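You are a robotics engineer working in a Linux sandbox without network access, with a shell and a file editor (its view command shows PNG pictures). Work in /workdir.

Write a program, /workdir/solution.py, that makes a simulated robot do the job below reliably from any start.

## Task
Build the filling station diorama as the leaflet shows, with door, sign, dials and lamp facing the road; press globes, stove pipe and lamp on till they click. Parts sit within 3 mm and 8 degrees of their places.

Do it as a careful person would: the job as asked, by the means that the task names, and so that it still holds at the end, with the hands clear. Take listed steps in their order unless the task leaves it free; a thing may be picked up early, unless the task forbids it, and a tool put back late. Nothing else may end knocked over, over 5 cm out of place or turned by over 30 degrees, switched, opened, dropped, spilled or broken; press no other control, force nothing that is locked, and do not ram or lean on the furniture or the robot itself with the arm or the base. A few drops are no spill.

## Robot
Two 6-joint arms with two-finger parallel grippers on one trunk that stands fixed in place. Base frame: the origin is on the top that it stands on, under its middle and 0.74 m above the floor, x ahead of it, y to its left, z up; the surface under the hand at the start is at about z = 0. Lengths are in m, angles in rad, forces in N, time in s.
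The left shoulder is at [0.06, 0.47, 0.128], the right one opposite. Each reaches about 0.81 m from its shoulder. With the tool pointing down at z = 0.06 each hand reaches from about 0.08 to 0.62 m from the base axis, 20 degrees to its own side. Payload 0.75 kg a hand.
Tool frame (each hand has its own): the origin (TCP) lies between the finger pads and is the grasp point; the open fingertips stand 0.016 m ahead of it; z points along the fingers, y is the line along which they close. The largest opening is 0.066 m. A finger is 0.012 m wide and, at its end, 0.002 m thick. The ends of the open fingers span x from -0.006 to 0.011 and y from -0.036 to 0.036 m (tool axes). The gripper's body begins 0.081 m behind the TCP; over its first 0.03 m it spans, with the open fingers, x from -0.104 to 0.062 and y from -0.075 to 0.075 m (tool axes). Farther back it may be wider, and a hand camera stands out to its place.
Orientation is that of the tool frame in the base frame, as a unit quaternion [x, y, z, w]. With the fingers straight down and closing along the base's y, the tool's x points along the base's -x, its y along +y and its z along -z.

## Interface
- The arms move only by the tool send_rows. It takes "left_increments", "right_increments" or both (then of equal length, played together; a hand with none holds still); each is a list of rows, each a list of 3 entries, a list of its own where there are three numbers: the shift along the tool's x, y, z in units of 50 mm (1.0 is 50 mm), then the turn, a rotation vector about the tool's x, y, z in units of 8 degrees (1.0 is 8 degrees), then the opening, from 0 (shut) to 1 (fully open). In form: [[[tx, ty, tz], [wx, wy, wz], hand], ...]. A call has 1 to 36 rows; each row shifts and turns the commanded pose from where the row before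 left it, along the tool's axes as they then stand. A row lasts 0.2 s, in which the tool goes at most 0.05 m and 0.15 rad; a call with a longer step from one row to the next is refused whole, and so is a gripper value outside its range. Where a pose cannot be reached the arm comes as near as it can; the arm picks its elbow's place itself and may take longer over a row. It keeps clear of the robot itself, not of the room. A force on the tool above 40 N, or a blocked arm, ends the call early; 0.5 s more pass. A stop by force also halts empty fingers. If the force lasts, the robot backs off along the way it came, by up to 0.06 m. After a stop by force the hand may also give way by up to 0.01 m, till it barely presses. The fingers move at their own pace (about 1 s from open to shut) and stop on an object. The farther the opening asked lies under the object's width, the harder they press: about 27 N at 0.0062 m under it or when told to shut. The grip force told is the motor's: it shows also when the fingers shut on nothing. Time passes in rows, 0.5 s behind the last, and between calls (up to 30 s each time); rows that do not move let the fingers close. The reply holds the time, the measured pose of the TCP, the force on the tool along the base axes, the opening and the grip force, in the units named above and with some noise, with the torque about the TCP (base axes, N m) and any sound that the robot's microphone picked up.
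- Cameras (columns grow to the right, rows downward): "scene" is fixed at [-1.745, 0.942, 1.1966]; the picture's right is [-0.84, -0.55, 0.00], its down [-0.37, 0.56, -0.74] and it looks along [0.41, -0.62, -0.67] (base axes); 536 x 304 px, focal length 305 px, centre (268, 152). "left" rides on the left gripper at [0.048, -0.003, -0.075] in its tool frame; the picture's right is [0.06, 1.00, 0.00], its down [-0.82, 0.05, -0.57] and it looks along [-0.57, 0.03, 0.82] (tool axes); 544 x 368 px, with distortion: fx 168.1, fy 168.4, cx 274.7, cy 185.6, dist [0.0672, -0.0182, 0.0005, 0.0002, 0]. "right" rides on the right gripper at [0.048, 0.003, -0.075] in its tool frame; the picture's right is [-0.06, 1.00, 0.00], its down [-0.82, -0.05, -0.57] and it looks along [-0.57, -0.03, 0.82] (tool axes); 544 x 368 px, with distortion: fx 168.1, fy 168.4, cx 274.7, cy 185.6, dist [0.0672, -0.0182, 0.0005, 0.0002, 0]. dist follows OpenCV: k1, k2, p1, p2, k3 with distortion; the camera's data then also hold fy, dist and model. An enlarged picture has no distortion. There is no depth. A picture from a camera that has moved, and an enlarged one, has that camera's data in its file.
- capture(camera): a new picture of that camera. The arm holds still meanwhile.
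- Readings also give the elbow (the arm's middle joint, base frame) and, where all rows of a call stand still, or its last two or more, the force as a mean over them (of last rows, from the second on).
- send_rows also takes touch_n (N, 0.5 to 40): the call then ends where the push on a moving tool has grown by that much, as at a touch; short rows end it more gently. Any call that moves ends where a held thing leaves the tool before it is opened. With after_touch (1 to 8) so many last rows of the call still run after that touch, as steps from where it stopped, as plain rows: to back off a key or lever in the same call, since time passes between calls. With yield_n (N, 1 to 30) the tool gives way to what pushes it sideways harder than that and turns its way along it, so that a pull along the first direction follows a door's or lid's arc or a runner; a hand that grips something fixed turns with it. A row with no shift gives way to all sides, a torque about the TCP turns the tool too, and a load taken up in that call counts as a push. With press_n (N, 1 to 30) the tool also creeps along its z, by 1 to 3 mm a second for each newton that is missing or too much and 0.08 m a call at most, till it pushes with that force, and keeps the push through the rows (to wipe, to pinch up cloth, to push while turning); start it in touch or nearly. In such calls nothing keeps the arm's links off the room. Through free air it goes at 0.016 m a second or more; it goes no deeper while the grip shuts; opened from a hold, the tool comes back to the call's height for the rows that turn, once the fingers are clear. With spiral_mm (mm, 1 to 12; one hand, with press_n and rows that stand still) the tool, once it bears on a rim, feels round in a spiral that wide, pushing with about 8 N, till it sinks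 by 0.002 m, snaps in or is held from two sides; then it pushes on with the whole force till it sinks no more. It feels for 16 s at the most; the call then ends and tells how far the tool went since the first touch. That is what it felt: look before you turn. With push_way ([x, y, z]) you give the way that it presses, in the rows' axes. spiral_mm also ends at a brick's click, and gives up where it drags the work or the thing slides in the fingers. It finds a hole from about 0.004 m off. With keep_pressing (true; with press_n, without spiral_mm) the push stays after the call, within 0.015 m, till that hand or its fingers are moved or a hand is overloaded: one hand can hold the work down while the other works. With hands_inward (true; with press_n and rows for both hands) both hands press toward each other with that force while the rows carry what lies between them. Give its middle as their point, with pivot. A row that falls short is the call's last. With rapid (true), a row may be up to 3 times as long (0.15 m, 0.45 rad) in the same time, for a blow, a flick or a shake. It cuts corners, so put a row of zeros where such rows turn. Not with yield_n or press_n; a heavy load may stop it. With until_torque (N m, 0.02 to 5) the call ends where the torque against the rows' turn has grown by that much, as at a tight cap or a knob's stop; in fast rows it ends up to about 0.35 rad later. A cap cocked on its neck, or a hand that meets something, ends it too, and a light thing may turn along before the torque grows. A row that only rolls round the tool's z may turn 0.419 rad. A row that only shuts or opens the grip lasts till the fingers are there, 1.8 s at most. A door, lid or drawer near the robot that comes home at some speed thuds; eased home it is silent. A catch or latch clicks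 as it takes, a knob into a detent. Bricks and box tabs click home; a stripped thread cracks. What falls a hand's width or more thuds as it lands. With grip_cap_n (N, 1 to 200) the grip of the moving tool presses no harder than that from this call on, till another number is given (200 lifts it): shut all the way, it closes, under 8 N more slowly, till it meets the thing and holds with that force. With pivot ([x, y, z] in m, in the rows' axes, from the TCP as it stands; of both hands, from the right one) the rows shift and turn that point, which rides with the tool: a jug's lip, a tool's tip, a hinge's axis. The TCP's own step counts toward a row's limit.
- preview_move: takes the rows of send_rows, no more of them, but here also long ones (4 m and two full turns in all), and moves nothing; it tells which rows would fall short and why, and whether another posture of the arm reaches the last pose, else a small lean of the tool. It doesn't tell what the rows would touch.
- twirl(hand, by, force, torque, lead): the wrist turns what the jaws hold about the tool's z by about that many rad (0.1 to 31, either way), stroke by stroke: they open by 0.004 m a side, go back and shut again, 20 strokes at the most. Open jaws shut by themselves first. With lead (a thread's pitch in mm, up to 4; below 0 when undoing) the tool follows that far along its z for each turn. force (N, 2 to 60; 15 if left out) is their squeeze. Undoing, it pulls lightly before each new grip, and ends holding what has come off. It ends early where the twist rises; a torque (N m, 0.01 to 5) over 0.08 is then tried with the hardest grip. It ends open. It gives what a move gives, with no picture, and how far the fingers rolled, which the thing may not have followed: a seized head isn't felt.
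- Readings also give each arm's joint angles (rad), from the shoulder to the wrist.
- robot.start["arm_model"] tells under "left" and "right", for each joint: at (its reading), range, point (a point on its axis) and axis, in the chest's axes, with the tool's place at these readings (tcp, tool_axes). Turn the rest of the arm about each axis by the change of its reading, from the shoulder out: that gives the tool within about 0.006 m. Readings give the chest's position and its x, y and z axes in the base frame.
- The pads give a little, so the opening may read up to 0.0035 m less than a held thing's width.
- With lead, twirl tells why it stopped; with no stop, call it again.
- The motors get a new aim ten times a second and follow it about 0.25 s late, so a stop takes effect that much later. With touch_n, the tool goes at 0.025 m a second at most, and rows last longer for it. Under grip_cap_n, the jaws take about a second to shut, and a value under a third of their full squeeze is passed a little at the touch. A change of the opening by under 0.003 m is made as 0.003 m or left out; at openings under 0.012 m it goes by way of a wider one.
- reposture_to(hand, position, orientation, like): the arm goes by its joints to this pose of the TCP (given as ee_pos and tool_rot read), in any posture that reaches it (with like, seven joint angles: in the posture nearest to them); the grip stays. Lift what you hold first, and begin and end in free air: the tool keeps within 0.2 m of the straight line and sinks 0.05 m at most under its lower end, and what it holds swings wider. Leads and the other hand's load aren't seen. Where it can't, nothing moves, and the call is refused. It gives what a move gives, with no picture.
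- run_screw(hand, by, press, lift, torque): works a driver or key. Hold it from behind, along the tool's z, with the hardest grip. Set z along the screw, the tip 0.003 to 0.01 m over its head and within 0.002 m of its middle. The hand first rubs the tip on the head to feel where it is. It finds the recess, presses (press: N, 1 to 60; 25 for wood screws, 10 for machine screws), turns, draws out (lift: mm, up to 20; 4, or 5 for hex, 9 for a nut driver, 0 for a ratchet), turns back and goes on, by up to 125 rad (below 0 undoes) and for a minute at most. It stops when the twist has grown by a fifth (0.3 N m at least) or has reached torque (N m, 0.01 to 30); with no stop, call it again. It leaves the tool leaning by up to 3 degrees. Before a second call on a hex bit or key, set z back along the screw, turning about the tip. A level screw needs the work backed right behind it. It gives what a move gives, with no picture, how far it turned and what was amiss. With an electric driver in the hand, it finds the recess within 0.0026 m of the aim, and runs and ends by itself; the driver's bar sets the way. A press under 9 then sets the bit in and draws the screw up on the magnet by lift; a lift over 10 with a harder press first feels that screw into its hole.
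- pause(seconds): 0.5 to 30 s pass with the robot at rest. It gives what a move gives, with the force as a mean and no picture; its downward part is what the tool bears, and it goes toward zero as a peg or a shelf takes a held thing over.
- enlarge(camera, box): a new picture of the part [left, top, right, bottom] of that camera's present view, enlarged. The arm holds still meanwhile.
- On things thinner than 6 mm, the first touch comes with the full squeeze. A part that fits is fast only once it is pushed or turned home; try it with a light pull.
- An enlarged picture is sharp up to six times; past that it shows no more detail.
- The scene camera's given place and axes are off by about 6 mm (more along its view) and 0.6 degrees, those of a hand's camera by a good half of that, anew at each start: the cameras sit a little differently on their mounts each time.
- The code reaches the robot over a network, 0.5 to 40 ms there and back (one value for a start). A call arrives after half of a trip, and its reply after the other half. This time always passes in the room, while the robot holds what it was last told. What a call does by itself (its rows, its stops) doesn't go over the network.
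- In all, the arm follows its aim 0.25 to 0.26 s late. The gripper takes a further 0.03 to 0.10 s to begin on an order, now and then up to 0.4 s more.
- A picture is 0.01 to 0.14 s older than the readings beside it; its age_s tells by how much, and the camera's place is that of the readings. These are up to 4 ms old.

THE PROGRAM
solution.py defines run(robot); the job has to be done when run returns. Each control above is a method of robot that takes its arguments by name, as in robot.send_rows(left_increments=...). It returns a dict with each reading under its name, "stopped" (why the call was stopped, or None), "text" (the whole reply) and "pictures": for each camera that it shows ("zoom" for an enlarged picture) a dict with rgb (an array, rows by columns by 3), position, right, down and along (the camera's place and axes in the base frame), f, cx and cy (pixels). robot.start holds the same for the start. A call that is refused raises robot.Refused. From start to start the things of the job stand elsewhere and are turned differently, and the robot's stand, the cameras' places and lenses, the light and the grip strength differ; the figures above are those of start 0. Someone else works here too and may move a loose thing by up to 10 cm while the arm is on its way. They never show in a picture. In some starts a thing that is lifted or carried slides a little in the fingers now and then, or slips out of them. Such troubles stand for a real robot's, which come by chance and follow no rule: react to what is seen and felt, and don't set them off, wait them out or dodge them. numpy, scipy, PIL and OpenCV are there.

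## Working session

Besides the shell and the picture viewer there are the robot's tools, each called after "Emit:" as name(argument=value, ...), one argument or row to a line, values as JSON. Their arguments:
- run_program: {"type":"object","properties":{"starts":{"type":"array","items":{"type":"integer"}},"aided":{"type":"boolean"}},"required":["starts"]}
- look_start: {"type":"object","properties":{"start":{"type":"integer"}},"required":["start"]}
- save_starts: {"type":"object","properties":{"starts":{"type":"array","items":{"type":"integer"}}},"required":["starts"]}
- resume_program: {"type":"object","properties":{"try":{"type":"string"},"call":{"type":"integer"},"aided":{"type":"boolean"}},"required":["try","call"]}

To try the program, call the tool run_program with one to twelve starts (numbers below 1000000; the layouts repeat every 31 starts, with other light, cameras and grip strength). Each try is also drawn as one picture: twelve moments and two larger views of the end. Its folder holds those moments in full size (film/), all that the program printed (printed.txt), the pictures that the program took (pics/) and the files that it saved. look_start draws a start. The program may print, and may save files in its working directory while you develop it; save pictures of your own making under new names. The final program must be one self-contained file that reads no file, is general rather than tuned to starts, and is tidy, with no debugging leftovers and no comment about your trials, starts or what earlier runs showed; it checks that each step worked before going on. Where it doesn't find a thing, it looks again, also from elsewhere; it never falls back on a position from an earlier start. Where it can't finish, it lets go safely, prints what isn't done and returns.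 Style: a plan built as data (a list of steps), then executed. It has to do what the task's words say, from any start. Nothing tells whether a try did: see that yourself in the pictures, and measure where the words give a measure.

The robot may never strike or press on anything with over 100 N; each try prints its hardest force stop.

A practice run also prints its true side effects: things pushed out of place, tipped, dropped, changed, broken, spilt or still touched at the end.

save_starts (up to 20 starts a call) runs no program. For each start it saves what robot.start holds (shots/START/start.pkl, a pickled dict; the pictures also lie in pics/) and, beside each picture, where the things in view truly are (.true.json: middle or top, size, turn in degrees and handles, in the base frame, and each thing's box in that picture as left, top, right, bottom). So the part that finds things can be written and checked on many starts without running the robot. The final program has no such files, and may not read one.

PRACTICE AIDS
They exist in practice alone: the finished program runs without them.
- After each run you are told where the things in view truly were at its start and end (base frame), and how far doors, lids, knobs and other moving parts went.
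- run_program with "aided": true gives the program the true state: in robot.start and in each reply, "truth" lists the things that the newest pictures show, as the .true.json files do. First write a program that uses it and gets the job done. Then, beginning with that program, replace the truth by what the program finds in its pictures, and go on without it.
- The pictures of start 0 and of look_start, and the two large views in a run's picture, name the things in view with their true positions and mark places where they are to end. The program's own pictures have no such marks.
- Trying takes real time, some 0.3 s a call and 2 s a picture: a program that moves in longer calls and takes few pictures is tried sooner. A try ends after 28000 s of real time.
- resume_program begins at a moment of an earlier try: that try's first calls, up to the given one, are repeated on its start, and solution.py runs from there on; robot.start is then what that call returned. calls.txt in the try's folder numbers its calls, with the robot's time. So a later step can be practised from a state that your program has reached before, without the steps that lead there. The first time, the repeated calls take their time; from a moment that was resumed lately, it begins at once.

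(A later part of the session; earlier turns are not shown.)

```bash
cd /workdir && cat src/58_parts.py src/65_grasp.py src/70_handle.py src/75_insert.py
```

```text
@dataclass(frozen=True)
class Step:
    """One part's place on its host: position (mm), turn (degrees), and how far it slides down onto it (mm)."""
    name: str
    kind: str
    host: str
    at: tuple
    depth: float
    turn: float = 0.0
    clicks: bool = False


class Part(Thing):
    def __init__(self, room, step):
        self.step, self.name, self.kind = step, step.name, KINDS[step.kind]
        super().__init__(room.belief, self.kind.model)
        self.host = next((p for p in room.parts if p.name == step.host), room.base)
        self.found, self.placed, self.rack, self.move = False, False, None, None
        self.merit, self.mishaps, self.refuted, self.mark_seen = 0.0, 0.0, [], False

    @property
    def seat(self):
        return self.host.pose @ shift(*np.array(self.step.at) * MM) @ turn(Z, self.step.turn * DEG)


# ---------------------------------------------------------------- choosing grasps and regrasps

JAW_MARGIN = 4.5 * MM
REGRASP_COST = 9.0


class Grasps:
    """All grasps of a kind of part, as tool poses in its frame: [grasp, way round the part]."""

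    def __init__(self, kind):
        points, rows = np.concatenate([skin(kind.model, 900)[0], kind.model.points]), []
        for (axis, point, dislike, slide), side, angle in product(kind.holds, (1, -1), np.arange(0, 360, 6) * DEG):
            way = spin(axis * angle) @ (X if axis is Z else -Z)
            rot = np.c_[np.cross(side * axis, way), side * axis, way]
            across = np.array(point) * MM + np.outer(np.arange(-WIDEST / 2, WIDEST / 2, MM / 2), axis)
            nominal = np.sum(clearance([Body(kind.model, np.eye(4))], across) < 0) * MM / 2
            for depth in (6 * MM, 9 * MM, 12 * MM):
                contact = np.array([FINGER_MIDDLE, 0, depth])
                pose = frame(rot, np.array(point) * MM - rot @ contact)
                local = apply(inv(pose), points)
                back = FINGER_TIP - local[:, 2]
                low, high = finger_span(back)
                half = np.abs(local[:, 1])
                swept = (back > -MM) & (local[:, 0] > low) & (local[:, 0] < high) & (half < WIDEST / 2)
                at_pads = swept & (back < FINGER_TIP - depth + 4 * MM)
                width = 2 * half[at_pads].max(initial=0)
                bulge = np.max((half - FINGER_LEAN * back)[swept], initial=0) - width / 2
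                opening = 2 * (half[swept].max(initial=0) + JAW_MARGIN)
                if (bulge < 0.8 * MM and width < nominal + 3 * MM and opening < WIDEST
                        and clearance([Body(HOUSING, pose)], points).min() > 4 * MM):
                    rows.append((pose, contact, width, opening, dislike + depth / (10 * MM), slide * MM))
        poses, self.contacts, self.widths, self.openings, self.dislikes, self.slides = map(np.array, zip(*rows))
        self.poses = kind.ways_round @ poses[:, None]


grasps_of = lru_cache(None)(Grasps)


def grasp_costs(arm, kind, pose, relief, rise, seated=False):
    """How awkward each grasp of a part at that pose is for an arm that has to rise from there."""
    grasps = grasps_of(kind)
    tools = pose @ grasps.poses
    costs = np.full(tools.shape[:2], np.inf)
    tilt, cant = np.arccos(np.clip(-tools[..., 2, 2], -1, 1)), np.abs(tools[..., 2, 1])
    number, way = np.nonzero((tilt < 73 * DEG) & (cant < 0.4))
    tools = tools[number, way]
    raised = shift(z=rise) @ tools
    tools[:, 2, 3] += seated * grasps.slides[number]
    spare = np.minimum(arm.reaches(tools), arm.reaches(np.array([raised, tools @ shift(z=-0.04)])).min(0) + 0.05)
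    number, way, tools, spare = (x[spare > 0] for x in (number, way, tools, spare))
    stages = (0, grasps.widths), (0, grasps.openings), (-0.022, grasps.openings), (-0.045, grasps.openings)
    room = np.min([(relief.room(apply(tools @ shift(z=back), hull(w[number]))) - HULL_NEEDS).min(1) for back, w in stages], 0)
    jac = forward(arm.hand, joints(arm.hand, tools))[1]
    give = np.linalg.norm((jac[:, :3] / STIFFNESS) @ jac[:, 2, :, None], axis=(1, 2))
    cost = (grasps.dislikes[number] + (tilt[number, way] / (40 * DEG)) ** 2 + 30 * cant[number, way] ** 2
            + 0.06 / (spare + 0.03) + 4 * MM / (np.maximum(room, 0) + MM) + give / (1.5 * MM))
    costs[number, way] = np.where(room >= 0, cost, np.inf)
    return costs


def free_spots(room, relief, radius):
    """Level places with room round them: before the base and on either side of it."""
    places = lattice(TABLE_AREA + [[0.06, 0.1], [-0.06, -0.1]], 0.01)
    disc = lattice([[-1, -1], [1.01, 1.01]], 0.1)
    disc = disc[np.linalg.norm(disc, axis=1) <= 1]
    ground = relief.under(places)
    level = np.ptp(relief.under(places[:, None] + (radius + 4 * MM) * disc), axis=1) < 0.5 * MM
    free = relief.under(places[:, None] + (radius + 0.035) * disc).max(1) < ground + 12 * MM
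    spots = np.c_[places, ground][level & free & (ground < 0.012)]
    wished = apply(room.base.pose, np.array([[0, -0.14, 0], [-0.21, -0.05, 0], [0.21, -0.05, 0]]))
    cost = np.linalg.norm(spots[:, None, :2] - wished[:, :2], axis=2) + 0.04 * (spots[:, 2:] < 4 * MM)
    return spots[np.unique(cost.argmin(0))] if len(spots) else spots


def way_stations(room, kind, relief):
    """Poses in which a part may be set down to be gripped anew, and how much each is disliked."""
    model, flat, poses, dislikes = kind.model, Relief([]), [], []
    spots = [] if kind.racked else free_spots(room, relief, model.radius)
    for number, rest in enumerate(kind.rests):
        lying = settle(model, frame(rest, 0.3 * X - rest @ model.middle), flat)
        lying = shift(*-apply(lying, model.middle)[:2]) @ lying
        turns = 1 if kind.turns == 0 and abs(rest[2, 2]) > 0.9 else 12
        for spot, k in product(spots, range(turns)):
            poses.append(shift(*spot) @ turn(Z, 2 * np.pi * k / turns) @ lying)
            dislikes.append((number > 0) * (3.0 if kind.turns == 0 else 0.5) + 20 * max(model.high[2] * rest[2, 2] - 0.06, 0))
    return poses, np.array(dislikes)


@dataclass
class Move:
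    """One carry: the grasp's number, the tool in the part's frame, and the part's first and last pose."""
    arm: Arm
    number: int
    grasp: np.ndarray
    origin: np.ndarray
    goal: np.ndarray
    final: bool
    cost: float
    failures: int = 0


def plan_move(room, part):
    """The first carry on the best way to a part's seat."""
    kind, relief, arms = part.kind, room.relief([part]), list(room.arms.values())
    grasps = grasps_of(kind)

    def costs_at(pose, rise=0.03, seated=False):
        return np.array([grasp_costs(arm, kind, pose, relief, rise, seated) for arm in arms])

    first = costs_at(part.pose) + part.mishaps
    goals, there, beyond = [part.seat], costs_at(part.seat, part.step.depth * MM + 0.015, True)[None], np.zeros(1)
    if np.min(first.min(-1) + there[0].min(-1)) > REGRASP_COST + 6:
        stations, dislikes = way_stations(room, kind, relief)
        goals += stations
        there = np.array([there[0]] + [costs_at(pose) for pose in stations])
        best, beyond = there.min(-1), np.r_[0, np.full(len(stations), np.inf)]
        for _ in range(3):
            onward = (best + beyond[:, None, None]).min(0)
            beyond[1:] = (best[1:] + onward).min((1, 2)) + REGRASP_COST + dislikes
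    total = first.min(-1) + there.min(-1) + beyond[:, None, None]
    goal, hand, number = np.unravel_index(total.argmin(), total.shape)
    if total.min() == np.inf:
        raise Setback(f"no way to grip and carry the {part.name}")
    grasp, release = (grasps.poses[number, costs.argmin()] for costs in (first[hand, number], there[goal, hand, number]))
    return Move(arms[hand], number, grasp, part.pose, goals[goal] @ release @ inv(grasp), goal == 0, total.min())


def shun(room, part):
    """Makes the grasp last chosen for a part, and those like it, less attractive."""
    unlike = np.linalg.norm(grasps_of(part.kind).poses - part.move.grasp, axis=(2, 3))
    same_arm = np.array([arm is part.move.arm for arm in room.arms.values()])
    part.mishaps = part.mishaps + 2.5 * same_arm[:, None, None] * np.exp(-(unlike / 0.4) ** 2)


# ---------------------------------------------------------------- taking a part and putting it down

def corners(model, pose, margin):
    return apply(pose, np.array(list(product(*zip(model.low - margin, model.high + margin)))))


def apart(kind, pose, other):
    """How far any point of a part moves between two poses, at the best way round."""
    points = skin(kind.model)[0]
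    return np.linalg.norm(apply(pose @ kind.ways_round, points) - apply(other, points), axis=2).max(1).min()


def lose(part, reason):
    part.found, part.rack = False, None
    raise Setback(f"the {part.name} {reason}")


def overturn(part):
    return nudge(np.r_[0, 0, 0, np.pi * X], part.centre)


def wrong_way_up(part, view):
    """Looks for the mark on the end of a part that faces the camera. If that belies the belief, turns the belief over."""
    if not part.kind.mark or part.mark_seen:
        return False
    upward = unit(view.eye - part.middle) @ part.pose[:3, 2]
    if abs(upward) < 0.5:
        return False
    contrast = mark_contrast(view, part.pose @ shift(z=part.model.high[2] * (upward > 0)), part.kind.mark)
    part.mark_seen = contrast > 1.7
    wrong = part.mark_seen if upward > 0 else contrast < 1.2
    if wrong:
        part.local = part.local @ overturn(part)
    return wrong


def confirm(room, part, views):
    """Weighs how a part is believed to lie against other ways, in close views. Tells whether the belief stands."""
    if part.parent is part.host:
        if not room.regain(views[-1], part, spread(2 * MM, 5.0)).support:
            lose(part, "is not where it was put")
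        return True
    kind, known, ground = setting(room, part)
    clues = [Clues(view, known) for view in views]
    rivals = [part.pose]
    if kind.turns == 1:
        rivals.append(nudge(np.r_[0, 0, 0, np.pi * Z], part.middle) @ part.pose)
    rivals += [f.pose for f in search(kind, clues[-1:], known, ground, area_round(part.middle, 0.025), 1)]
    finds = [[examine(kind, pose, c, known, ground) for c in clues] for pose in rivals]
    merits = np.array([np.mean([f.merit for f in row]) for row in finds]) + 0.06 * (np.arange(len(rivals)) == 0)
    best = finds[merits.argmax()][-1]
    if merits.max() < 0.46 or best.merit < 0.25:
        part.refuted.append(part.middle)
        lose(part, "is not where it was thought to be")
    pose = best.pose @ overturn(part) if kind.mark and best.pose[:3, 2] @ part.pose[:3, 2] < 0 else best.pose
    stands = apart(kind, pose, part.pose) < 10 * MM
    lay(room, part, pose)
    part.merit = merits.max()
    room.observe(views[-1], part)
    return not wrong_way_up(part, views[-1]) and stands


def approach(room, part):
    """Chooses a grasp, and looks at the part from beside the way in and from that way itself."""
    for _ in range(4):
        move = part.move = plan_move(room, part)
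        arm, tool = move.arm, part.pose @ move.grasp
        arm.asked = grasps_of(part.kind).openings[move.number]
        beside = [shift(z=up) @ tool @ shift(x, y, -0.06) for up, x, y in product((0.01, 0.04, 0.08), (0, -0.04), (0.045, -0.045))]
        room.travel(arm, room.vantage(arm, beside, part))
        views = [room.look(arm, corners(part.model, part.pose, 0.022))]
        if confirm(room, part, views):
            room.travel(arm, part.pose @ move.grasp @ shift(z=-0.05))
            if confirm(room, part, views + [room.look(arm, corners(part.model, part.pose, 0.022))]):
                return
    raise Setback(f"it is not clear how the {part.name} lies")


def grasp(room, part):
    """Goes in from before a part and shuts the fingers on it."""
    move, grasps = part.move, grasps_of(part.kind)
    arm = move.arm
    arm.glide(part.pose @ move.grasp @ shift(z=-0.022))
    if not room.observe(room.snap(arm, corners(part.model, part.pose, 0.012)), part, least=0.2).support:
        raise Setback(f"the {part.name} does not show before the fingers")
    tool = part.pose @ move.grasp
    arm.close_in(tool @ shift(z=-0.018), 1.2 * MM)
    arm.glide(tool, 0.008)
    arm.close_in(tool, MM, tries=2)
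    move.origin = part.pose
    arm.grip(0.0)
    if not -4.5 * MM < arm.opening - grasps.widths[move.number] < 2.5 * MM:
        raise Setback(f"the fingers did not close on the {part.name} as they should")
    contact = grasps.contacts[move.number]
    off = gap(inv(arm.pose) @ move.origin, inv(move.grasp), contact) * [1, 0, 1, part.kind.ball, 1, part.kind.ball]
    part.put(arm, arm.pose @ nudge(off, contact) @ inv(move.grasp), np.zeros((6, 6)))
    part.loosen(in_hand_doubt(part))
    arm.held = part


def pick(room, part):
    approach(room, part)
    grasp(room, part)
    arm = part.move.arm
    arm.glide(shift(z=0.025) @ arm.pose, 0.008)
    check_hold(room, part)


def in_hand_doubt(part, shifts=0.6 * MM, swivel=2.0):
    """How far a part may have moved between the pads."""
    lever = carry(apply(part.local, part.centre) - grasps_of(part.kind).contacts[part.move.number])
    turns = [2 * swivel] * 3 if part.kind.ball else [1.5, swivel, 0.7]
    return lever @ spread([shifts, 0.3 * MM, shifts], turns) @ lever.T


def holds(arm):
    """Whether the fingers still stand as wide as what they took."""
    width = grasps_of(arm.held.kind).widths[arm.held.move.number]
    return arm.opening > max(0.5 * width, 2 * MM)


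def check_hold(room, part):
    """Makes sure that a part is still in the fingers, and sees how it sits there."""
    move = part.move
    view = room.snap(move.arm, corners(part.model, part.pose, 0.012))
    if not holds(move.arm) or not room.regain(view, part, in_hand_doubt(part, 4 * MM, 10.0)).support:
        raise Setback(f"the {part.name} does not show in the fingers")
    if wrong_way_up(part, view):
        move.goal = move.origin = move.origin @ overturn(part)
        move.final = False
        raise Setback(f"the {part.name} is held the wrong way up")


def release(room, part, host):
    arm = part.move.arm
    arm.bear(np.zeros(3), part.middle, arm.q)
    pose = part.pose
    arm.grip(grasps_of(part.kind).openings[part.move.number])
    arm.held = None
    part.put(host, pose, spread(0.7 * MM, 1.5))
    arm.glide(arm.pose @ shift(z=-0.04), 0.012)


def set_down(room, part):
    """Puts a part on the table, or back in its rack."""
    arm, goal, rng = part.move.arm, part.move.goal, np.random.default_rng(0)
    room.travel(arm, shift(z=0.025) @ goal @ inv(part.local))
    room.look(arm)
    with suppress(Setback):
        check_hold(room, part)
    for attempt in range(6):
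        tool = shift(*rng.normal(size=2) * attempt * 0.2 * MM) @ part.move.goal @ inv(part.local)
        arm.close_in(shift(z=4 * MM + 0.01 * part.kind.racked) @ tool, 0.7 * MM)
        arm.follow(arm.straight(shift(z=-1.5 * MM) @ tool, 0.002))
        if not part.kind.racked or part.pose[2, 3] < goal[2, 3] + 5 * MM:
            break
    release(room, part, room.board)
    lay(room, part, settle(part.model, part.pose, Relief([room.board, room.base])))


# ---------------------------------------------------------------- putting a part in its place

BASE_CREEP = spread([0.3 * MM, 0.3 * MM, 0], [0, 0, 0.1])


class Insertion:
    """A held part on its way down onto its seat."""

    def __init__(self, room, part):
        self.room, self.part, self.arm = room, part, part.move.arm
        self.depth, self.slide = part.step.depth * MM, grasps_of(part.kind).slides[part.move.number]
        self.way_round = min(part.kind.ways_round, key=lambda way: norm(part.seat @ way - part.move.goal))
        self.clicks = room.clicks

    def tool(self, height, aside=np.zeros(3)):
        """The tool's pose with the part at a height over its seat, and off it by (x, y, turn)."""
        return (self.part.seat @ shift(aside[0], aside[1], height) @ turn(Z, aside[2]) @ self.way_round
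                @ inv(self.part.local))

    @property
    def offset(self):
        """The part's step from its seat, in the seat's axes."""
        return gap(inv(self.part.seat) @ self.part.pose, self.way_round, np.zeros(3))

    def watch(self, cameras):
        part, room = self.part, self.room
        place = part.seat @ shift(z=self.depth / 2)
        points = np.concatenate([corners(part.model, part.pose, 0.01), corners(part.model, place, 0.015)])
        for arm in cameras:
            view = room.look(arm, points)
            if part.host is not room.base:
                room.observe(view, part.host)
            room.observe(view, part)

    def still_fits(self):
        """Whether the hand can bring the part home as that now sits in the fingers."""
        part, tool = self.part, self.tool(self.slide)
        if apart(part.kind, part.local, inv(part.move.grasp)) < 4 * MM:
            return True
        fingers_room = self.room.relief().room(apply(tool, hull(self.arm.opening + 2 * JAW_MARGIN)))
        return self.arm.reaches(tool) > -0.08 and fingers_room.min() >= 0

    def line_up(self):
        arm, room, part = self.arm, self.room, self.part
        room.travel(arm, self.tool(self.depth + 0.025))
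        part.loosen(in_hand_doubt(part) / 2)
        room.look(arm)
        check_hold(room, part)
        if not self.still_fits():
            part.move.failures += 1
            raise Setback(f"the {part.name} has slid too far in the fingers")
        self.watch([arm])
        arm.glide(self.tool(self.depth + 6 * MM), 0.008)
        room.stand_by(room.other(arm), part)
        self.watch([room.other(arm), arm])

    def peck(self, aside):
        """Lowers the part a little way. Tells whether it went in."""
        arm = self.arm
        arm.close_in(self.tool(self.depth + 2.5 * MM, aside), 0.6 * MM, self.part.pose[:3, 3], 4)
        arm.follow(arm.straight(self.tool(self.depth - 4.5 * MM, aside), 0.003))
        return self.offset[2] < self.depth - 2 * MM

    def slide_home(self):
        """Lowers the part the rest of the way. Tells whether it got there."""
        arm = self.arm
        for _ in range(4):
            before = self.offset
            arm.follow(arm.straight(self.tool(self.slide - 3 * MM, before[[0, 1, 5]]), 0.008))
            if self.offset[2] < self.slide + 0.8 * MM or self.offset[2] > before[2] - 0.5 * MM:
                break
        enough = self.slide + (2.0 + self.part.step.clicks) * MM
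        if self.offset[2] > enough:
            self.look_again()
        return self.offset[2] < enough

    def look_again(self):
        self.arm.bear(np.zeros(3), self.part.middle, self.arm.q)
        self.part.loosen(in_hand_doubt(self.part, MM))
        self.room.base.loosen(BASE_CREEP)
        self.watch([self.room.other(self.arm), self.arm])

    def enter(self):
        rng = np.random.default_rng(self.room.belief.cov.size + self.part.move.failures)
        for attempt in range(12):
            if self.peck(rng.normal(size=3) * min(attempt, 6) * [0.12 * MM, 0.12 * MM, 0.08 * DEG]) and self.slide_home():
                return
            if attempt % 4 == 3:
                self.arm.glide(self.tool(self.depth + 4 * MM))
                self.look_again()
        raise Setback(f"the {self.part.name} does not go in")

    def press(self):
        """Presses harder and harder till the part clicks."""
        posture, start = self.arm.q, self.part.pose[:3, 3]
        for force in range(6, 25, 3):
            if self.room.clicks > self.clicks or norm(self.part.pose[:3, 3] - start) > 5 * MM:
                break
            self.arm.bear(-force * self.part.seat[:3, 2], start, posture)
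        if self.room.clicks == self.clicks:
            self.arm.bear(np.zeros(3), start, posture)
            raise Setback(f"the {self.part.name} did not click")

    def check(self):
        """Looks whether the part that was let go sits in its place."""
        room, part, self.way_round = self.room, self.part, np.eye(4)
        part.put(part.host, part.seat, spread([0.5 * MM, 0.5 * MM, 0.4 * MM], [0.7, 0.7, 2.0]))
        room.base.loosen(BASE_CREEP)
        views = (room.look(arm, corners(part.model, part.pose, 0.02)) for arm in (self.arm, room.other(self.arm)))
        if part.step.clicks:
            for view in views:
                room.observe(view, part)
            return
        if not sum(room.regain(view, part, spread([2 * MM, 2 * MM, 4 * MM], 4.0), content=0.4).support for view in views):
            lose(part, "does not show in its place")
        if norm(self.offset[:3]) > 2.5 * MM or norm(self.offset[3:]) > 7 * DEG:
            raise Setback(f"the {part.name} does not sit right")


def insert(room, part):
    job = Insertion(room, part)
    job.line_up()
    job.enter()
    if part.step.clicks:
        job.press()
    release(room, part, part.host)
    job.check()
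    part.placed = True
```

```bash
cd /workdir && cat src/25_kit.py debug.py x4.py lg.py sm.sh
```

```text
BALL_RADIUS, BALL_HEIGHT = 10 * MM, 17 * MM
UPRIGHT, UPSIDE_DOWN = np.eye(3), spin(X * np.pi)
ON_FACE, ON_BACK, ON_LEFT, ON_RIGHT = (spin(axis * np.pi / 2) for axis in (X, -X, -Y, Y))


class Hold(NamedTuple):
    """Where a part may be gripped (mm). Held so, it has to slide the last `slide` mm to its seat by itself."""
    axis: np.ndarray
    point: tuple
    dislike: float = 0.0
    slide: float = 0.0


@dataclass(eq=False)
class Kind:
    """What is known of a part beforehand.

    rests: the ways it may lie. turns: in how many ways round it fits (0: any).
    mark: the radius of a faint ring that alone tells its underside from its top."""
    model: Model
    rests: list
    turns: int
    holds: list = ()
    ball: bool = False
    racked: bool = False
    mark: float = 0.0

    def __post_init__(self):
        self.rests, self.holds = np.array(self.rests), [Hold(*hold) for hold in self.holds]
        self.rack = rack_model(1.2 * self.model.high[0] / MM)

    @cached_property
    def in_rack(self):
        return Kind(Model(self.model.solids + self.rack.solids), [UPRIGHT], self.turns)

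    @cached_property
    def ways_round(self):
        count = self.turns or 24
        return np.array([turn(Z, 2 * np.pi * k / count) for k in range(count)])


def upper_edge(height, *places):
    return [(Y, (s * x, 0, height), x / 12) for x in places for s in ((1, -1) if x else (1,))]


def pump_kind(paint):
    return Kind(pump_model(paint), [UPRIGHT, ON_FACE, ON_BACK, ON_LEFT, ON_RIGHT], 1,
                [(axis, (0, 0, z), dislike + (axis is X) / 4) for axis in (X, Y) for z, dislike in ((44, 0), (34, 0.2))])


KINDS = {
    "front": Kind(front_model(), [UPRIGHT], 1, upper_edge(66, 0, 10, 20), racked=True),
    "back": Kind(back_model(), [UPRIGHT], 2, upper_edge(66, 0, 10, 20), racked=True),
    "side": Kind(side_model(), [UPRIGHT], 2, upper_edge(66, 0, 6) + [(X, (0, 0, 70), 3, 25)], racked=True),
    "roof": Kind(roof_model(), [UPRIGHT], 1, [(Y, (-9, 11, 18), 0), (Y, (-2, 11, 18), 0), (X, (-9, 9, 18), 0.3)]),
    "red pump": pump_kind("red"),
    "yellow pump": pump_kind("yellow"),
    "drum": Kind(drum_model(), [UPRIGHT, ON_FACE], 0, [(Y, (0, 0, 16), 0), (Y, (0, 0, 24), 0.1)], mark=4.7 * MM),
    "counter": Kind(counter_model(), [UPRIGHT, ON_FACE, ON_LEFT, UPSIDE_DOWN], 2,
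                    [(Y, (0, 0, 21), 0), (Y, (0, 0, 14), 0.3), (Y, (10, 0, 18), 0.5), (X, (0, 0, 21), 0.5),
                     (X, (0, 0, 14), 0.6), (Z, (0, 0, 15), 0.5)]),
    "island": Kind(island_model(), [UPRIGHT], 2, [(Y, (0, 0, 6.5), 0)]),
    "lamp": Kind(lamp_model(), [UPRIGHT, ON_LEFT, ON_RIGHT], 1,
                 [(spin(Z * a * DEG) @ Y, (0, 0, 30), 0) for a in range(0, 180, 15)]
                 + [(spin(Z * a * DEG) @ Y, (0, 0, z), z / 20 - 1.5) for a in (-15, 0, 15) for z in (52, 72)]),
    "fence": Kind(fence_model(), [UPRIGHT], 2, upper_edge(30, 0, 10), racked=True),
    "sign": Kind(sign_model(), [UPRIGHT], 1, upper_edge(21, 0, 12), racked=True),
    "pipe": Kind(pipe_model(), [UPRIGHT, ON_FACE], 0, [(Y, (0, 0, 17), 0), (Y, (0, 0, 21), 0.1), (Y, (0, 0, 6), 0.5)]),
    "globe": Kind(globe_model(), [UPRIGHT, spin(X * 80 * DEG), UPSIDE_DOWN], 0, [(Y, (0, 0, 17), 0)], ball=True),
}
import pickle as _pickle, time as _time, os as _os, sys as _sys, io as _io
np.set_printoptions(precision=2,suppress=True,linewidth=200)
U6=np.r_[[1000]*3,[180/np.pi]*3]
_print=print; _out=open('dbg.txt','a')
def print(*a,**k): _print(*a,**k,file=_out,flush=True)
class Recorder:
    def __init__(s,robot,n=0):
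        s.r,s.start,s.Refused,s.n=robot,robot.start,robot.Refused,n; s.f=open('log.pkl','wb'); s.spent={}; s.last=robot.start
        s.note('start',dict(robot.start))
    def note(s,*a): _pickle.dump((s.n,)+a,s.f); s.f.flush()
    def __getattr__(s,name):
        if name.startswith('__'): raise AttributeError(name)
        def call(**kw):
            t=_time.time(); s.n+=1
            reply=getattr(s.r,name)(**kw); e=s.spent.setdefault(name,[0,0]); e[0]+=1; e[1]+=_time.time()-t
            s.note('call',name,kw,dict(reply)); s.last={**s.last,**reply}
            if reply.get('stopped'): print('   STOPPED',s.n,name,reply['stopped'])
            if name=='send_rows' and any(w in reply['text'] for w in('ound','click','thud','hear')): print('   SOUND',s.n,reply.get('heard'))
            return reply
        return call
def _wrap(cls,name):
    def deco(f):
        old=getattr(cls,name); setattr(cls,name,lambda *a,**k:f(old,*a,**k)); return f
    return deco
def _name(room,t): return 'base' if t is room.base else 'board' if t is room.board else getattr(t,'name','?')
VERBOSE=[1]
@_wrap(Room,'observe')
def _(old,room,view,thing,*a,**k):
    f=old(room,view,thing,*a,**k); about=view.arm.pose[:3,3] if thing in(room.base,room.board) else thing.middle
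    if not hasattr(view,'n'): view.n=room.robot.n
    if VERBOSE[0]: print('    obs',view.n,view.arm.hand[0],'f%d'%view.f,_name(room,thing),'sup %.2f n %d'%(f.support,f.count),'step',(gap(f.move,np.eye(4),about)*U6).round(1))
    room.robot.note('view',view.n,view.arm.hand,view.pose,view.arm.pose,view.arm.opening,view.gain,{'board':room.board.pose,'base':room.base.pose,**{p.name:p.pose for p in room.parts if p.found}},_name(room,thing),f.support)
    return f
def _t(room): return '%d t%.0f'%(room.robot.n,room.robot.last['time'])
def _desc(T): return 'tilt %2.0f az %4.0f cam %s'%(np.degrees(np.arccos(-T[2,2])),np.degrees(np.arctan2(T[1,2],T[0,2])),'up' if T[2,0]>0 else 'lo')
def _wrapf(name):
    def deco(f):
        old=globals()[name]; globals()[name]=lambda *a,**k:f(old,*a,**k); return f
    return deco
@_wrapf('plan_move')
def _(old,room,part,*a,**k):
    m=old(room,part,*a,**k); g=grasps_of(part.kind)
    print('  plan',_t(room),part.name,m.arm.hand,'%.1f'%m.cost,_desc(part.pose@m.grasp),'>',_desc(m.goal@m.grasp),'final' if m.final else 'station',(apply(m.grasp,g.contacts[m.number])*1e3).round(),'w%.0f d%.0f'%(g.widths[m.number]*1e3,g.contacts[m.number][2]*1e3)); return m
@_wrapf('search')
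def _(old,kind,*a,**k):
    F=old(kind,*a,**k)
    print('  search',_cur[0],' | '.join(f'{(apply(f.pose,kind.model.middle)*1e3).round()} up{f.pose[2,2]:.1f} e{f.edges:.2f} c{f.colour:.2f}' for f in F)); return F
_cur=['']; _ex=[]
@_wrapf('setting')
def _(old,room,part): _cur[0]='%d %s'%(room.robot.n,part.name); return old(room,part)
@_wrapf('examine')
def _(old,kind,pose,clues,*a,**k):
    f=old(kind,pose,clues,*a,**k)
    if _sys._getframe(2).f_code.co_name in('confirm','<listcomp>'): _ex.append('%.2f/%.2f'%(f.edges,f.colour))
    return f
@_wrapf('confirm')
def _(old,room,part,views):
    _ex.clear(); p=part.pose
    try: r=old(room,part,views); return r
    finally: print('  confirm',_t(room),part.name,' '.join(_ex),'moved',(gap(part.pose,p,part.middle)*U6).round(1))
@_wrap(Room,'regain')
def _(old,room,view,thing,*a,**k):
    p=thing.pose; f=old(room,view,thing,*a,**k); print('  regain',_t(room),_name(room,thing),'sup %.2f n %d'%(f.support,f.count),'moved',(gap(thing.pose,p,thing.middle)*U6).round(1)); return f
@_wrapf('mark_contrast')
def _(old,*a): r=old(*a); print('  mark %.2f'%r); return r
@_wrapf('seek')
def _(old,room,part,*a): old(room,part,*a); print('  seek',_t(room),part.name,'%.2f'%part.merit,(part.middle*1e3).round())
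@_wrap(Arm,'loosen')
def _(old,arm,*a): print('  LOOSEN',_t(arm.room),arm.hand); old(arm,*a)
@_wrapf('install')
def _(old,room,part):
    print('STEP',_t(room),'cpu %.0f'%_time.process_time(),part.name); save_state(room); old(room,part)
    if not part.placed: print('FAILED',part.name)
@_wrap(Arm,'grip')
def _(old,arm,w,**k):
    p=arm.pose; r=old(arm,w,**k); print('  grip',_t(arm.room),'%.1f -> %.1f'%(w*1e3,arm.opening*1e3),'F',arm.room.robot.last[arm.hand+'_grasp_force'],'moved',(gap(inv(p)@arm.pose,np.eye(4),np.zeros(3))*U6).round(1)); return r
@_wrap(Arm,'bear')
def _(old,arm,f,*a,**k):
    p=arm.pose; r=old(arm,f,*a,**k); print('  bear',_t(arm.room),f.round(),'read',arm.force,'moved',(gap(arm.pose,p,p[:3,3])*U6).round(1),{k:v for k,v in r.items() if not k.startswith(('left','right','chest','text','pict','time','stopp'))}); return r
@_wrap(Arm,'follow')
def _(old,arm,path,**k):
    r=old(arm,path,**k)
    if VERBOSE[0] and len(path)<12:
        e=arm.place_at(path[-1]); p=arm.place_at(arm.q); print('    mv',_t(arm.room),len(path),'off',(gap(p,e,e[:3,3])*U6).round(1),'F',arm.force)
    return r
for _n in ('peck','slide_home','watch','press','check'):
    def _f(old,job,*a,_n=_n,**k):
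      r='X'
      try: r=old(job,*a,**k); return r
      finally:
        jac,cov=job.room.belief.relative(job.part,job.part.host,job.part.pose[:3,3])
        print('  '+_n,_t(job.room),r,'offset',(job.offset*U6).round(1),'sd',(np.sqrt(np.diag(cov))*U6).round(2) if _n=='watch' else '')
    _wrap(Insertion,_n)(_f)
def _things(room): return [room.board,room.base]+[t for a in room.arms.values() for t in (a.camera,a.jaws)]+room.parts
def save_state(room):
    T=_things(room); S=dict(cov=room.belief.cov,local=[t.local for t in T],
      parts=[(p.name,p.found,p.placed,T.index(p.parent) if p.parent in T else None,p.rack and p.rack.pose) for p in room.parts],
      arms=[{k:getattr(a,k) for k in('errors','mount','lead','parked','asked','q','lens')} for a in room.arms.values()])
    _os.makedirs('ck',exist_ok=True); _pickle.dump(S,open(f'ck/{room.robot.n}.pkl','wb'))
def load_state(robot,path):
    S=_pickle.load(open(path,'rb')); robot.start=dict(robot.start,pictures={h:a['lens'] for h,a in zip(HANDS,S['arms'])}); room=Room(robot)
    for s in PLAN: room.parts.append(Part(room,s))
    T=_things(room); by={r[0]:r for r in S['parts']}
    for p in room.parts: p.merit=1.; _,p.found,p.placed,k,r=by[p.name]; p.parent=None if k is None else T[k]; p.rack=None if r is None else Body(p.kind.rack,r)
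    for t,l in zip(T,S['local']): t.local=l
    room.base.parent=room.board; room.belief.cov=S['cov']
    for a,d in zip(room.arms.values(),S['arms']): a.__dict__.update(d); a.read(robot.start)
    room.bounds=[Body(keep_out_model(),room.board.pose)]+[Body(plinth_model(),shift(*p[:2])) for p in SHOULDER.values()]
    return room
def run(robot):
    import traceback
    robot=Recorder(robot); room=Room(robot); VERBOSE[0]=0
    for s in PLAN: room.parts.append(Part(room,s))
    try:
        take_stock(room,set_out(room)); VERBOSE[0]=1
        for part in room.parts:
            if part.host is room.base or part.host.placed: install(room,part)
            if not part.placed: stand_clear(room)
    except Exception: print(traceback.format_exc())
    stand_clear(room); print('END',_t(room),'cpu %.0f'%_time.process_time(),robot.spent)
    _print('missing',[p.name for p in room.parts if not p.placed])
"lg.py run_start from to [v]  -> dbg lines between call numbers"
import sys,re
run=sys.argv[1].replace('_','_start'); a,b=int(sys.argv[2]),int(sys.argv[3]); v=len(sys.argv)>4; n=0
for l in open(f'/workdir/runs/{run}/dbg.txt'):
    m=re.match(r'\s*[A-Za-z_]+ (\d+)',l)
    if m: n=int(m[1])
    if a<=n<=b and (v or not re.match(r'    (obs|mv)|  search',l)) and (not v or sys.argv[4]=='v' or re.search(sys.argv[4],l)):
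        print(re.sub(r'\[ +','[',re.sub(r'  +',' ',l.strip())).replace('-0. ','0 ').replace('. ',' ').replace('.]',']')[:170])
for d in runs/$1_start*; do echo "== $d"; grep -E '^(STEP|Setback|FAILED|The |Trace|[A-Za-z]*Error|   STOP|END)' $d/dbg.txt | sed -E 's/Setback: the //; s/cpu [0-9]* //; s/^   STOPPED ([0-9]+).*: the (.{0,42}).*/STOP\1 \2/; s/ t[0-9]+ / /' | grep -v 'arm was stopped' | cut -c1-60 | tr '\n' '|' | sed 's/|STEP/\n/g' | grep '|'; echo; done
```

```bash
cd /workdir && bash sm.sh 016 2>&1 | cut -c1-220 | head -150
```

```text
== runs/016_start0
STEP 37 counter|counter does not show in the fingers.|counter does not show in the fingers.|counter does not show in the fingers.
 115 left side wall|left side wall is not where it was thought to be.
 316 stove pipe|stove pipe does not show in the fingers.|stove pipe does not show in the fingers.|stove pipe does not show in the fingers.|stove pipe does not show in the fingers.
 410 sign|sign does not sit right.|fingers did not close on the sign as they should.|Setback: no way to grip and carry the sign.|Setback: no way to grip and carry the sign.|Setback: no way to grip and carry the sign.|Set
 737 yellow pump's globe|yellow pump's globe does not show before the fingers.|yellow pump's globe is not where it was thought to be.|END 802 {'send_rows': [541, 1078.6605169773102], 'capture': |

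== runs/016_start1
 174 shop front|shop front does not sit right.|left arm cannot reach there.|left arm cannot reach there.|left arm cannot reach there.|left arm cannot reach there.|shop front is not where it was thought to be.|The shop fr
 505 oil drum|oil drum does not go in.|oil drum does not go in.|STOP812 force on the tool passed its limit at 46 N|STOP818 force on the tool passed its limit at 46 N|STOP823 force on the tool passed its limit at 40 N|STO
 1074 yellow pump's globe|END 1116 {'send_rows': [725, 1452.7423622608185], 'capture':|

== runs/016_start30
STEP 39 counter|left arm cannot reach there.
 204 shop front|shop front does not sit right.|shop front does not show in its place.|The shop front is nowhere to be seen.|FAILED shop front
 445 roof|roof does not go in.|roof does not go in.|roof does not go in.|roof does not go in.
 1020 stove pipe|stove pipe did not click.|stove pipe did not click.|stove pipe did not click.|stove pipe did not click.
 1231 oil drum|oil drum is not where it was thought to be.
 1280 fence|fence is not where it was thought to be.
 1596 yellow pump's globe|yellow pump's globe is not where it was thought to be.|STOP1735 arm was blocked (forearm on the robot's bo|fingers did not close on the yellow pump's globe as they sho|END 1813 {'send_rows': [12

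== runs/016_start9
 141 back wall|back wall does not sit right.|STOP190 arm was blocked; the commanded pose is now|STOP192 arm was blocked; the commanded pose is now|Setback: no way to grip and carry the back wall.|Setback: no way to grip 
 210 shop front|shop front does not sit right.|shop front is not where it was put.|The shop front is nowhere to be seen.|FAILED shop front
 367 roof|roof does not go in.|roof does not go in.|roof does not show in its place.|The roof is nowhere to be seen.|FAILED roof
 768 oil drum|STOP788 force on the tool passed its limit at 40 N|STOP800 force on the tool passed its limit at 43 N|STOP838 force on the tool passed its limit at 41 N|STOP850 force on the tool passed its limit at 42 N|ST
 947 pump island|STOP978 force on the tool passed its limit at 40 N|STOP992 arm was blocked (hand on something outside|STOP1032 force on the tool passed its limit at 40 N|STOP1047 force on the tool passed its limit at 42
 1113 lamp|lamp did not click.|lamp did not click.|lamp did not click.|lamp did not click.|lamp did not click.|lamp did not click.|FAILED lamp|END 1328 {'send_rows': [861, 1779.9837555885315], 'capture':|
```

```bash
cd /workdir && python lg.py 016_9 141 192 v
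```

```text
obs 141 r f911 base sup 0.48 n 682 step [-0.6 -0.4 0.1 -0.1 0.1 0 ]
obs 141 r f911 board sup 0.00 n 9 step [0 -0.1 0 0 0 0 ]
obs 141 r f911 right side wall sup 0.49 n 137 step [-0.4 -0.1 -0.4 0.1 0.2 0 ]
regain 141 t220 right side wall sup 0.49 n 137 moved [-0.3 -0.1 -0.2 0.1 0.2 0 ]
check 141 t220 None offset [-0.2 -0.3 -0.1 0.1 0.1 0.3] sd
STEP 141 t220 cpu 63 back wall
plan 141 t220 back wall left 3.9 tilt 6 az 93 cam up > tilt 6 az -91 cam up final [0 0 66] w5 d6
obs 144 l f364 base sup 0.00 n 0 step [0 0 0 0 0 0]
obs 144 l f364 board sup 0.80 n 99 step [-0.2 0.4 -0.4 0 0.1 0.1]
search 144 back wall [428 311 47] up1.0 e0.61 c0.26
obs 144 l f364 back wall sup 0.81 n 52 step [0 0 0.1 0 0.1 0 ]
confirm 144 t231 back wall 0.62/0.20 0.61/0.24 moved [-0.2 -0.2 -0.2 0.1 -0.4 -0.1]
mv 145 t232 3 off [1.8 2.2 1 0 0.3 -0.2] F [10.8 -5.6 0.6]
obs 146 l f277 base sup 0.00 n 0 step [0 0 0 0 0 0]
obs 146 l f277 board sup 0.86 n 69 step [0.5 -0.1 0.4 -0.1 -0.1 0 ]
search 146 back wall [428 312 47] up1.0 e0.58 c0.07
obs 146 l f277 back wall sup 0.61 n 34 step [0.1 -0.2 0.5 -0.2 0 0 ]
confirm 146 t232 back wall 0.62/0.20 0.58/0.07 0.62/0.20 0.58/0.07 moved [-0.2 0.7 0.6 1.2 0.1 0.1]
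mv 147 t234 3 off [0.1 -0.8 -0.6 0.2 0 -0.2] F [1.2 -0.1 5 ]
obs 148 l f278 back wall sup 0.54 n 64 step [0.2 0.1 0 0.2 -0.1 -0.2]
mv 149 t235 1 off [-0.8 -0.5 -1 0 0 -0.1] F [0.7 -1.6 4.3]
mv 150 t235 1 off [-0.4 0.3 -1.2 0.1 0.1 0 ] F [-7.5 3.7 -0.2]
mv 151 t236 1 off [-0.9 0.5 -0.7 0.1 0.2 -0.1] F [1.6 -1.5 -1.2]
mv 152 t237 1 off [0.4 0.1 0.3 0 -0.2 0.3] F [-6 3.2 -2.6]
mv 153 t238 4 off [-0.7 -0.3 0.2 0 0 0 ] F [1.7 -1.9 5 ]
grip 154 t240 0.0 -> 4.0 F 31.4 moved [0.2 0.3 0.5 -0.1 -0.1 0.2]
mv 155 t241 6 off [0.3 0 -0.7 0 0 0 ] F [0.5 -0.1 -7.2]
obs 156 l f233 back wall sup 0.51 n 47 step [0.1 0.6 0.1 0.8 -0.5 0.3]
regain 156 t241 back wall sup 0.51 n 47 moved [0.2 0.6 0 0.8 -0.5 0.3]
obs 159 l f179 base sup 0.59 n 303 step [0.1 0.8 0.1 0.1 0.1 0.1]
obs 159 l f179 board sup 0.82 n 56 step [0.3 0.3 -0.1 0 -0.1 0 ]
obs 160 l f234 back wall sup 0.65 n 48 step [0.1 -0.1 0 -0.2 -0.3 0 ]
regain 160 t252 back wall sup 0.65 n 48 moved [0.1 -0.1 0 -0.2 -0.2 0 ]
obs 161 l f245 base sup 0.55 n 400 step [0 0 -0.1 0 0.1 0 ]
obs 161 l f245 board sup 0.83 n 61 step [0.2 0.3 -0.1 0 0 0 ]
obs 161 l f245 back wall sup 0.67 n 48 step [-0.1 -0.1 0.1 -0.3 0 0 ]
watch 161 t252 None offset [-0.1 0.4 101.8 0.1 -0.5 -0.2] sd [0.28 1.96 1.06 1.73 0.22 0.21]
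mv 162 t253 5 off [0.4 0.1 1.9 -0.2 -0.2 -0.1] F [14.5 -15.6 5.2]
obs 164 r f661 base sup 0.52 n 614 step [0.6 0 -0.6 -0.1 0 0 ]
obs 164 r f661 board sup 0.83 n 21 step [0 0.1 0 0 0 0 ]
obs 164 r f661 back wall sup 0.65 n 71 step [0.1 1.7 -1.3 2.6 -0.2 -0.1]
obs 165 l f245 base sup 0.53 n 425 step [0.2 0.1 0 0 0 0 ]
obs 165 l f245 board sup 0.86 n 59 step [-0.2 0.3 -0.1 0 -0.1 0 ]
obs 165 l f245 back wall sup 0.72 n 50 step [0 -0.1 -0.1 0 0 0 ]
watch 165 t259 None offset [-2.9 0.4 82.5 0.4 2.3 -0.2] sd [0.24 0.43 0.33 0.35 0.18 0.15]
mv 166 t260 1 off [-0.5 -0.8 -0.1 0.2 -0.3 0.2] F [14.8 -17.3 4.1]
mv 167 t262 4 off [0.1 -0.3 0.8 -0.3 -0.2 -0.1] F [12.7 -15.3 3.9]
peck 167 t262 True offset [0.7 0.3 71.4 0.2 -0.3 -0.1] sd
slide_home 168 t265 True offset [1.2 0.1 -0.2 -0.2 -0.3 -0.2] sd
bear 169 t266 [0 0 0] read [2.9 -2.6 0.8] moved [0 0 0.1 0 0 0 ] {}
grip 170 t268 14.0 -> 13.9 F 0.0 moved [0.5 0 -0.1 0.1 0.1 0 ]
mv 171 t269 6 off [-0.8 -0.8 0.2 -0.4 -0.2 -0.2] F [3.4 -5 -4.8]
obs 172 l f268 base sup 0.49 n 520 step [-0.2 0 -0.4 0.2 -0.1 -0.1]
obs 172 l f268 board sup 0.86 n 44 step [0 0.2 0 0 0 0 ]
obs 172 l f268 back wall sup 0.45 n 35 step [0.1 0 0 0.1 0.2 -0.1]
regain 172 t269 back wall sup 0.45 n 35 moved [-1.6 0.2 1.3 1.6 3.3 -0.2]
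obs 173 r f721 base sup 0.48 n 769 step [0.1 0 -0.4 0 0 0.1]
obs 173 r f721 board sup 0.94 n 20 step [0.1 0 0 0 0.1 0 ]
obs 173 r f721 back wall sup 0.34 n 34 step [0.5 -0.3 -1.1 -1.3 -0.9 0.1]
regain 173 t269 back wall sup 0.34 n 34 moved [0.6 -0.3 -1 -1.3 -0.9 0.1]
check 173 t269 X offset [0 -2.8 0.2 -2.4 0.3 -0.1] sd
Setback: the back wall does not sit right.
grip 174 t271 14.0 -> 13.9 F 0.1 moved [0.2 -0.2 -1 0 0.2 0 ]
mv 175 t272 4 off [-0.2 0.3 3.7 -0.2 -0.3 0.2] F [0.8 -2.4 -5.9]
plan 175 t272 back wall left 4.4 tilt 2 az 173 cam up > tilt 0 az -40 cam up final [0 0 66] w5 d6
obs 179 l f387 base sup 0.47 n 445 step [0.3 -0.2 -0.4 0 0 0 ]
obs 179 l f387 board sup 0.88 n 40 step [-0.1 0.1 0 0 0 0 ]
obs 179 l f387 back wall sup 0.62 n 49 step [1.4 0.5 0.3 0.1 -2.3 0.1]
regain 179 t288 back wall sup 0.62 n 49 moved [1.6 0.8 -0.1 0.1 -2.2 0.1]
confirm 179 t288 back wall moved [1.6 0.8 -0.1 0.1 -2.2 0.1]
mv 180 t290 3 off [-1.8 1 -1.1 0.3 0.1 -0.3] F [1.9 -2.4 3.4]
obs 181 l f280 base sup 0.47 n 609 step [0.1 -0.1 -0.4 0 -0.1 0 ]
obs 181 l f280 board sup 0.88 n 32 step [0.1 0 0 0 0 0 ]
obs 181 l f280 back wall sup 0.32 n 54 step [0.1 0 -0.1 0.1 -0.1 0.1]
regain 181 t290 back wall sup 0.32 n 54 moved [0 0.1 0 0.1 -0.1 0.1]
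confirm 181 t290 back wall moved [0 0.1 0 0.1 -0.1 0.1]
mv 182 t291 3 off [0.6 -1.4 2.9 -0.3 -0.2 -0.2] F [2.9 -2.2 4.9]
obs 183 l f294 back wall sup 0.37 n 62 step [0.1 -0.3 0.6 -0.1 -0.1 -0.1]
mv 184 t292 1 off [-0.4 -0.6 -3.8 0.1 0.1 0 ] F [12.6 -16.9 0.8]
mv 185 t293 1 off [-0.7 0.2 0.1 0.3 0.3 -0.1] F [6.2 -9 -2.8]
mv 186 t294 4 off [0.5 -0.1 -0.3 -0.1 -0.1 0 ] F [11.3 -14.6 2.1]
grip 187 t295 0.0 -> 4.0 F 30.1 moved [0 -0.3 -0.1 0 0 0 ]
mv 188 t297 6 off [0.1 0.4 -1.6 -0.1 -0.1 0 ] F [-0.1 0.1 -5.6]
obs 189 l f240 back wall sup 0.51 n 51 step [-0.1 0 0.1 -0.1 0 0 ]
regain 189 t297 back wall sup 0.51 n 51 moved [-0.1 0.1 0.1 -0.1 0 0 ]
STOPPED 190 send_rows stopped in row 26 (left hand): the arm was blocked; the commanded pose is now the measured one
Setback: the left arm was stopped: stopped in row 26 (left hand): the arm was blocked; the commanded pose is now the measured one.
mv 191 t304 3 off [-1.4 0.2 6.4 -0.8 -0.3 0 ] F [-14.2 19.8 -12.8]
STOPPED 192 send_rows stopped in row 14 (left hand): the arm was blocked; the commanded pose is now the measured one
Setback: the left arm was stopped: stopped in row 14 (left hand): the arm was blocked; the commanded pose is now the measured one.
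```

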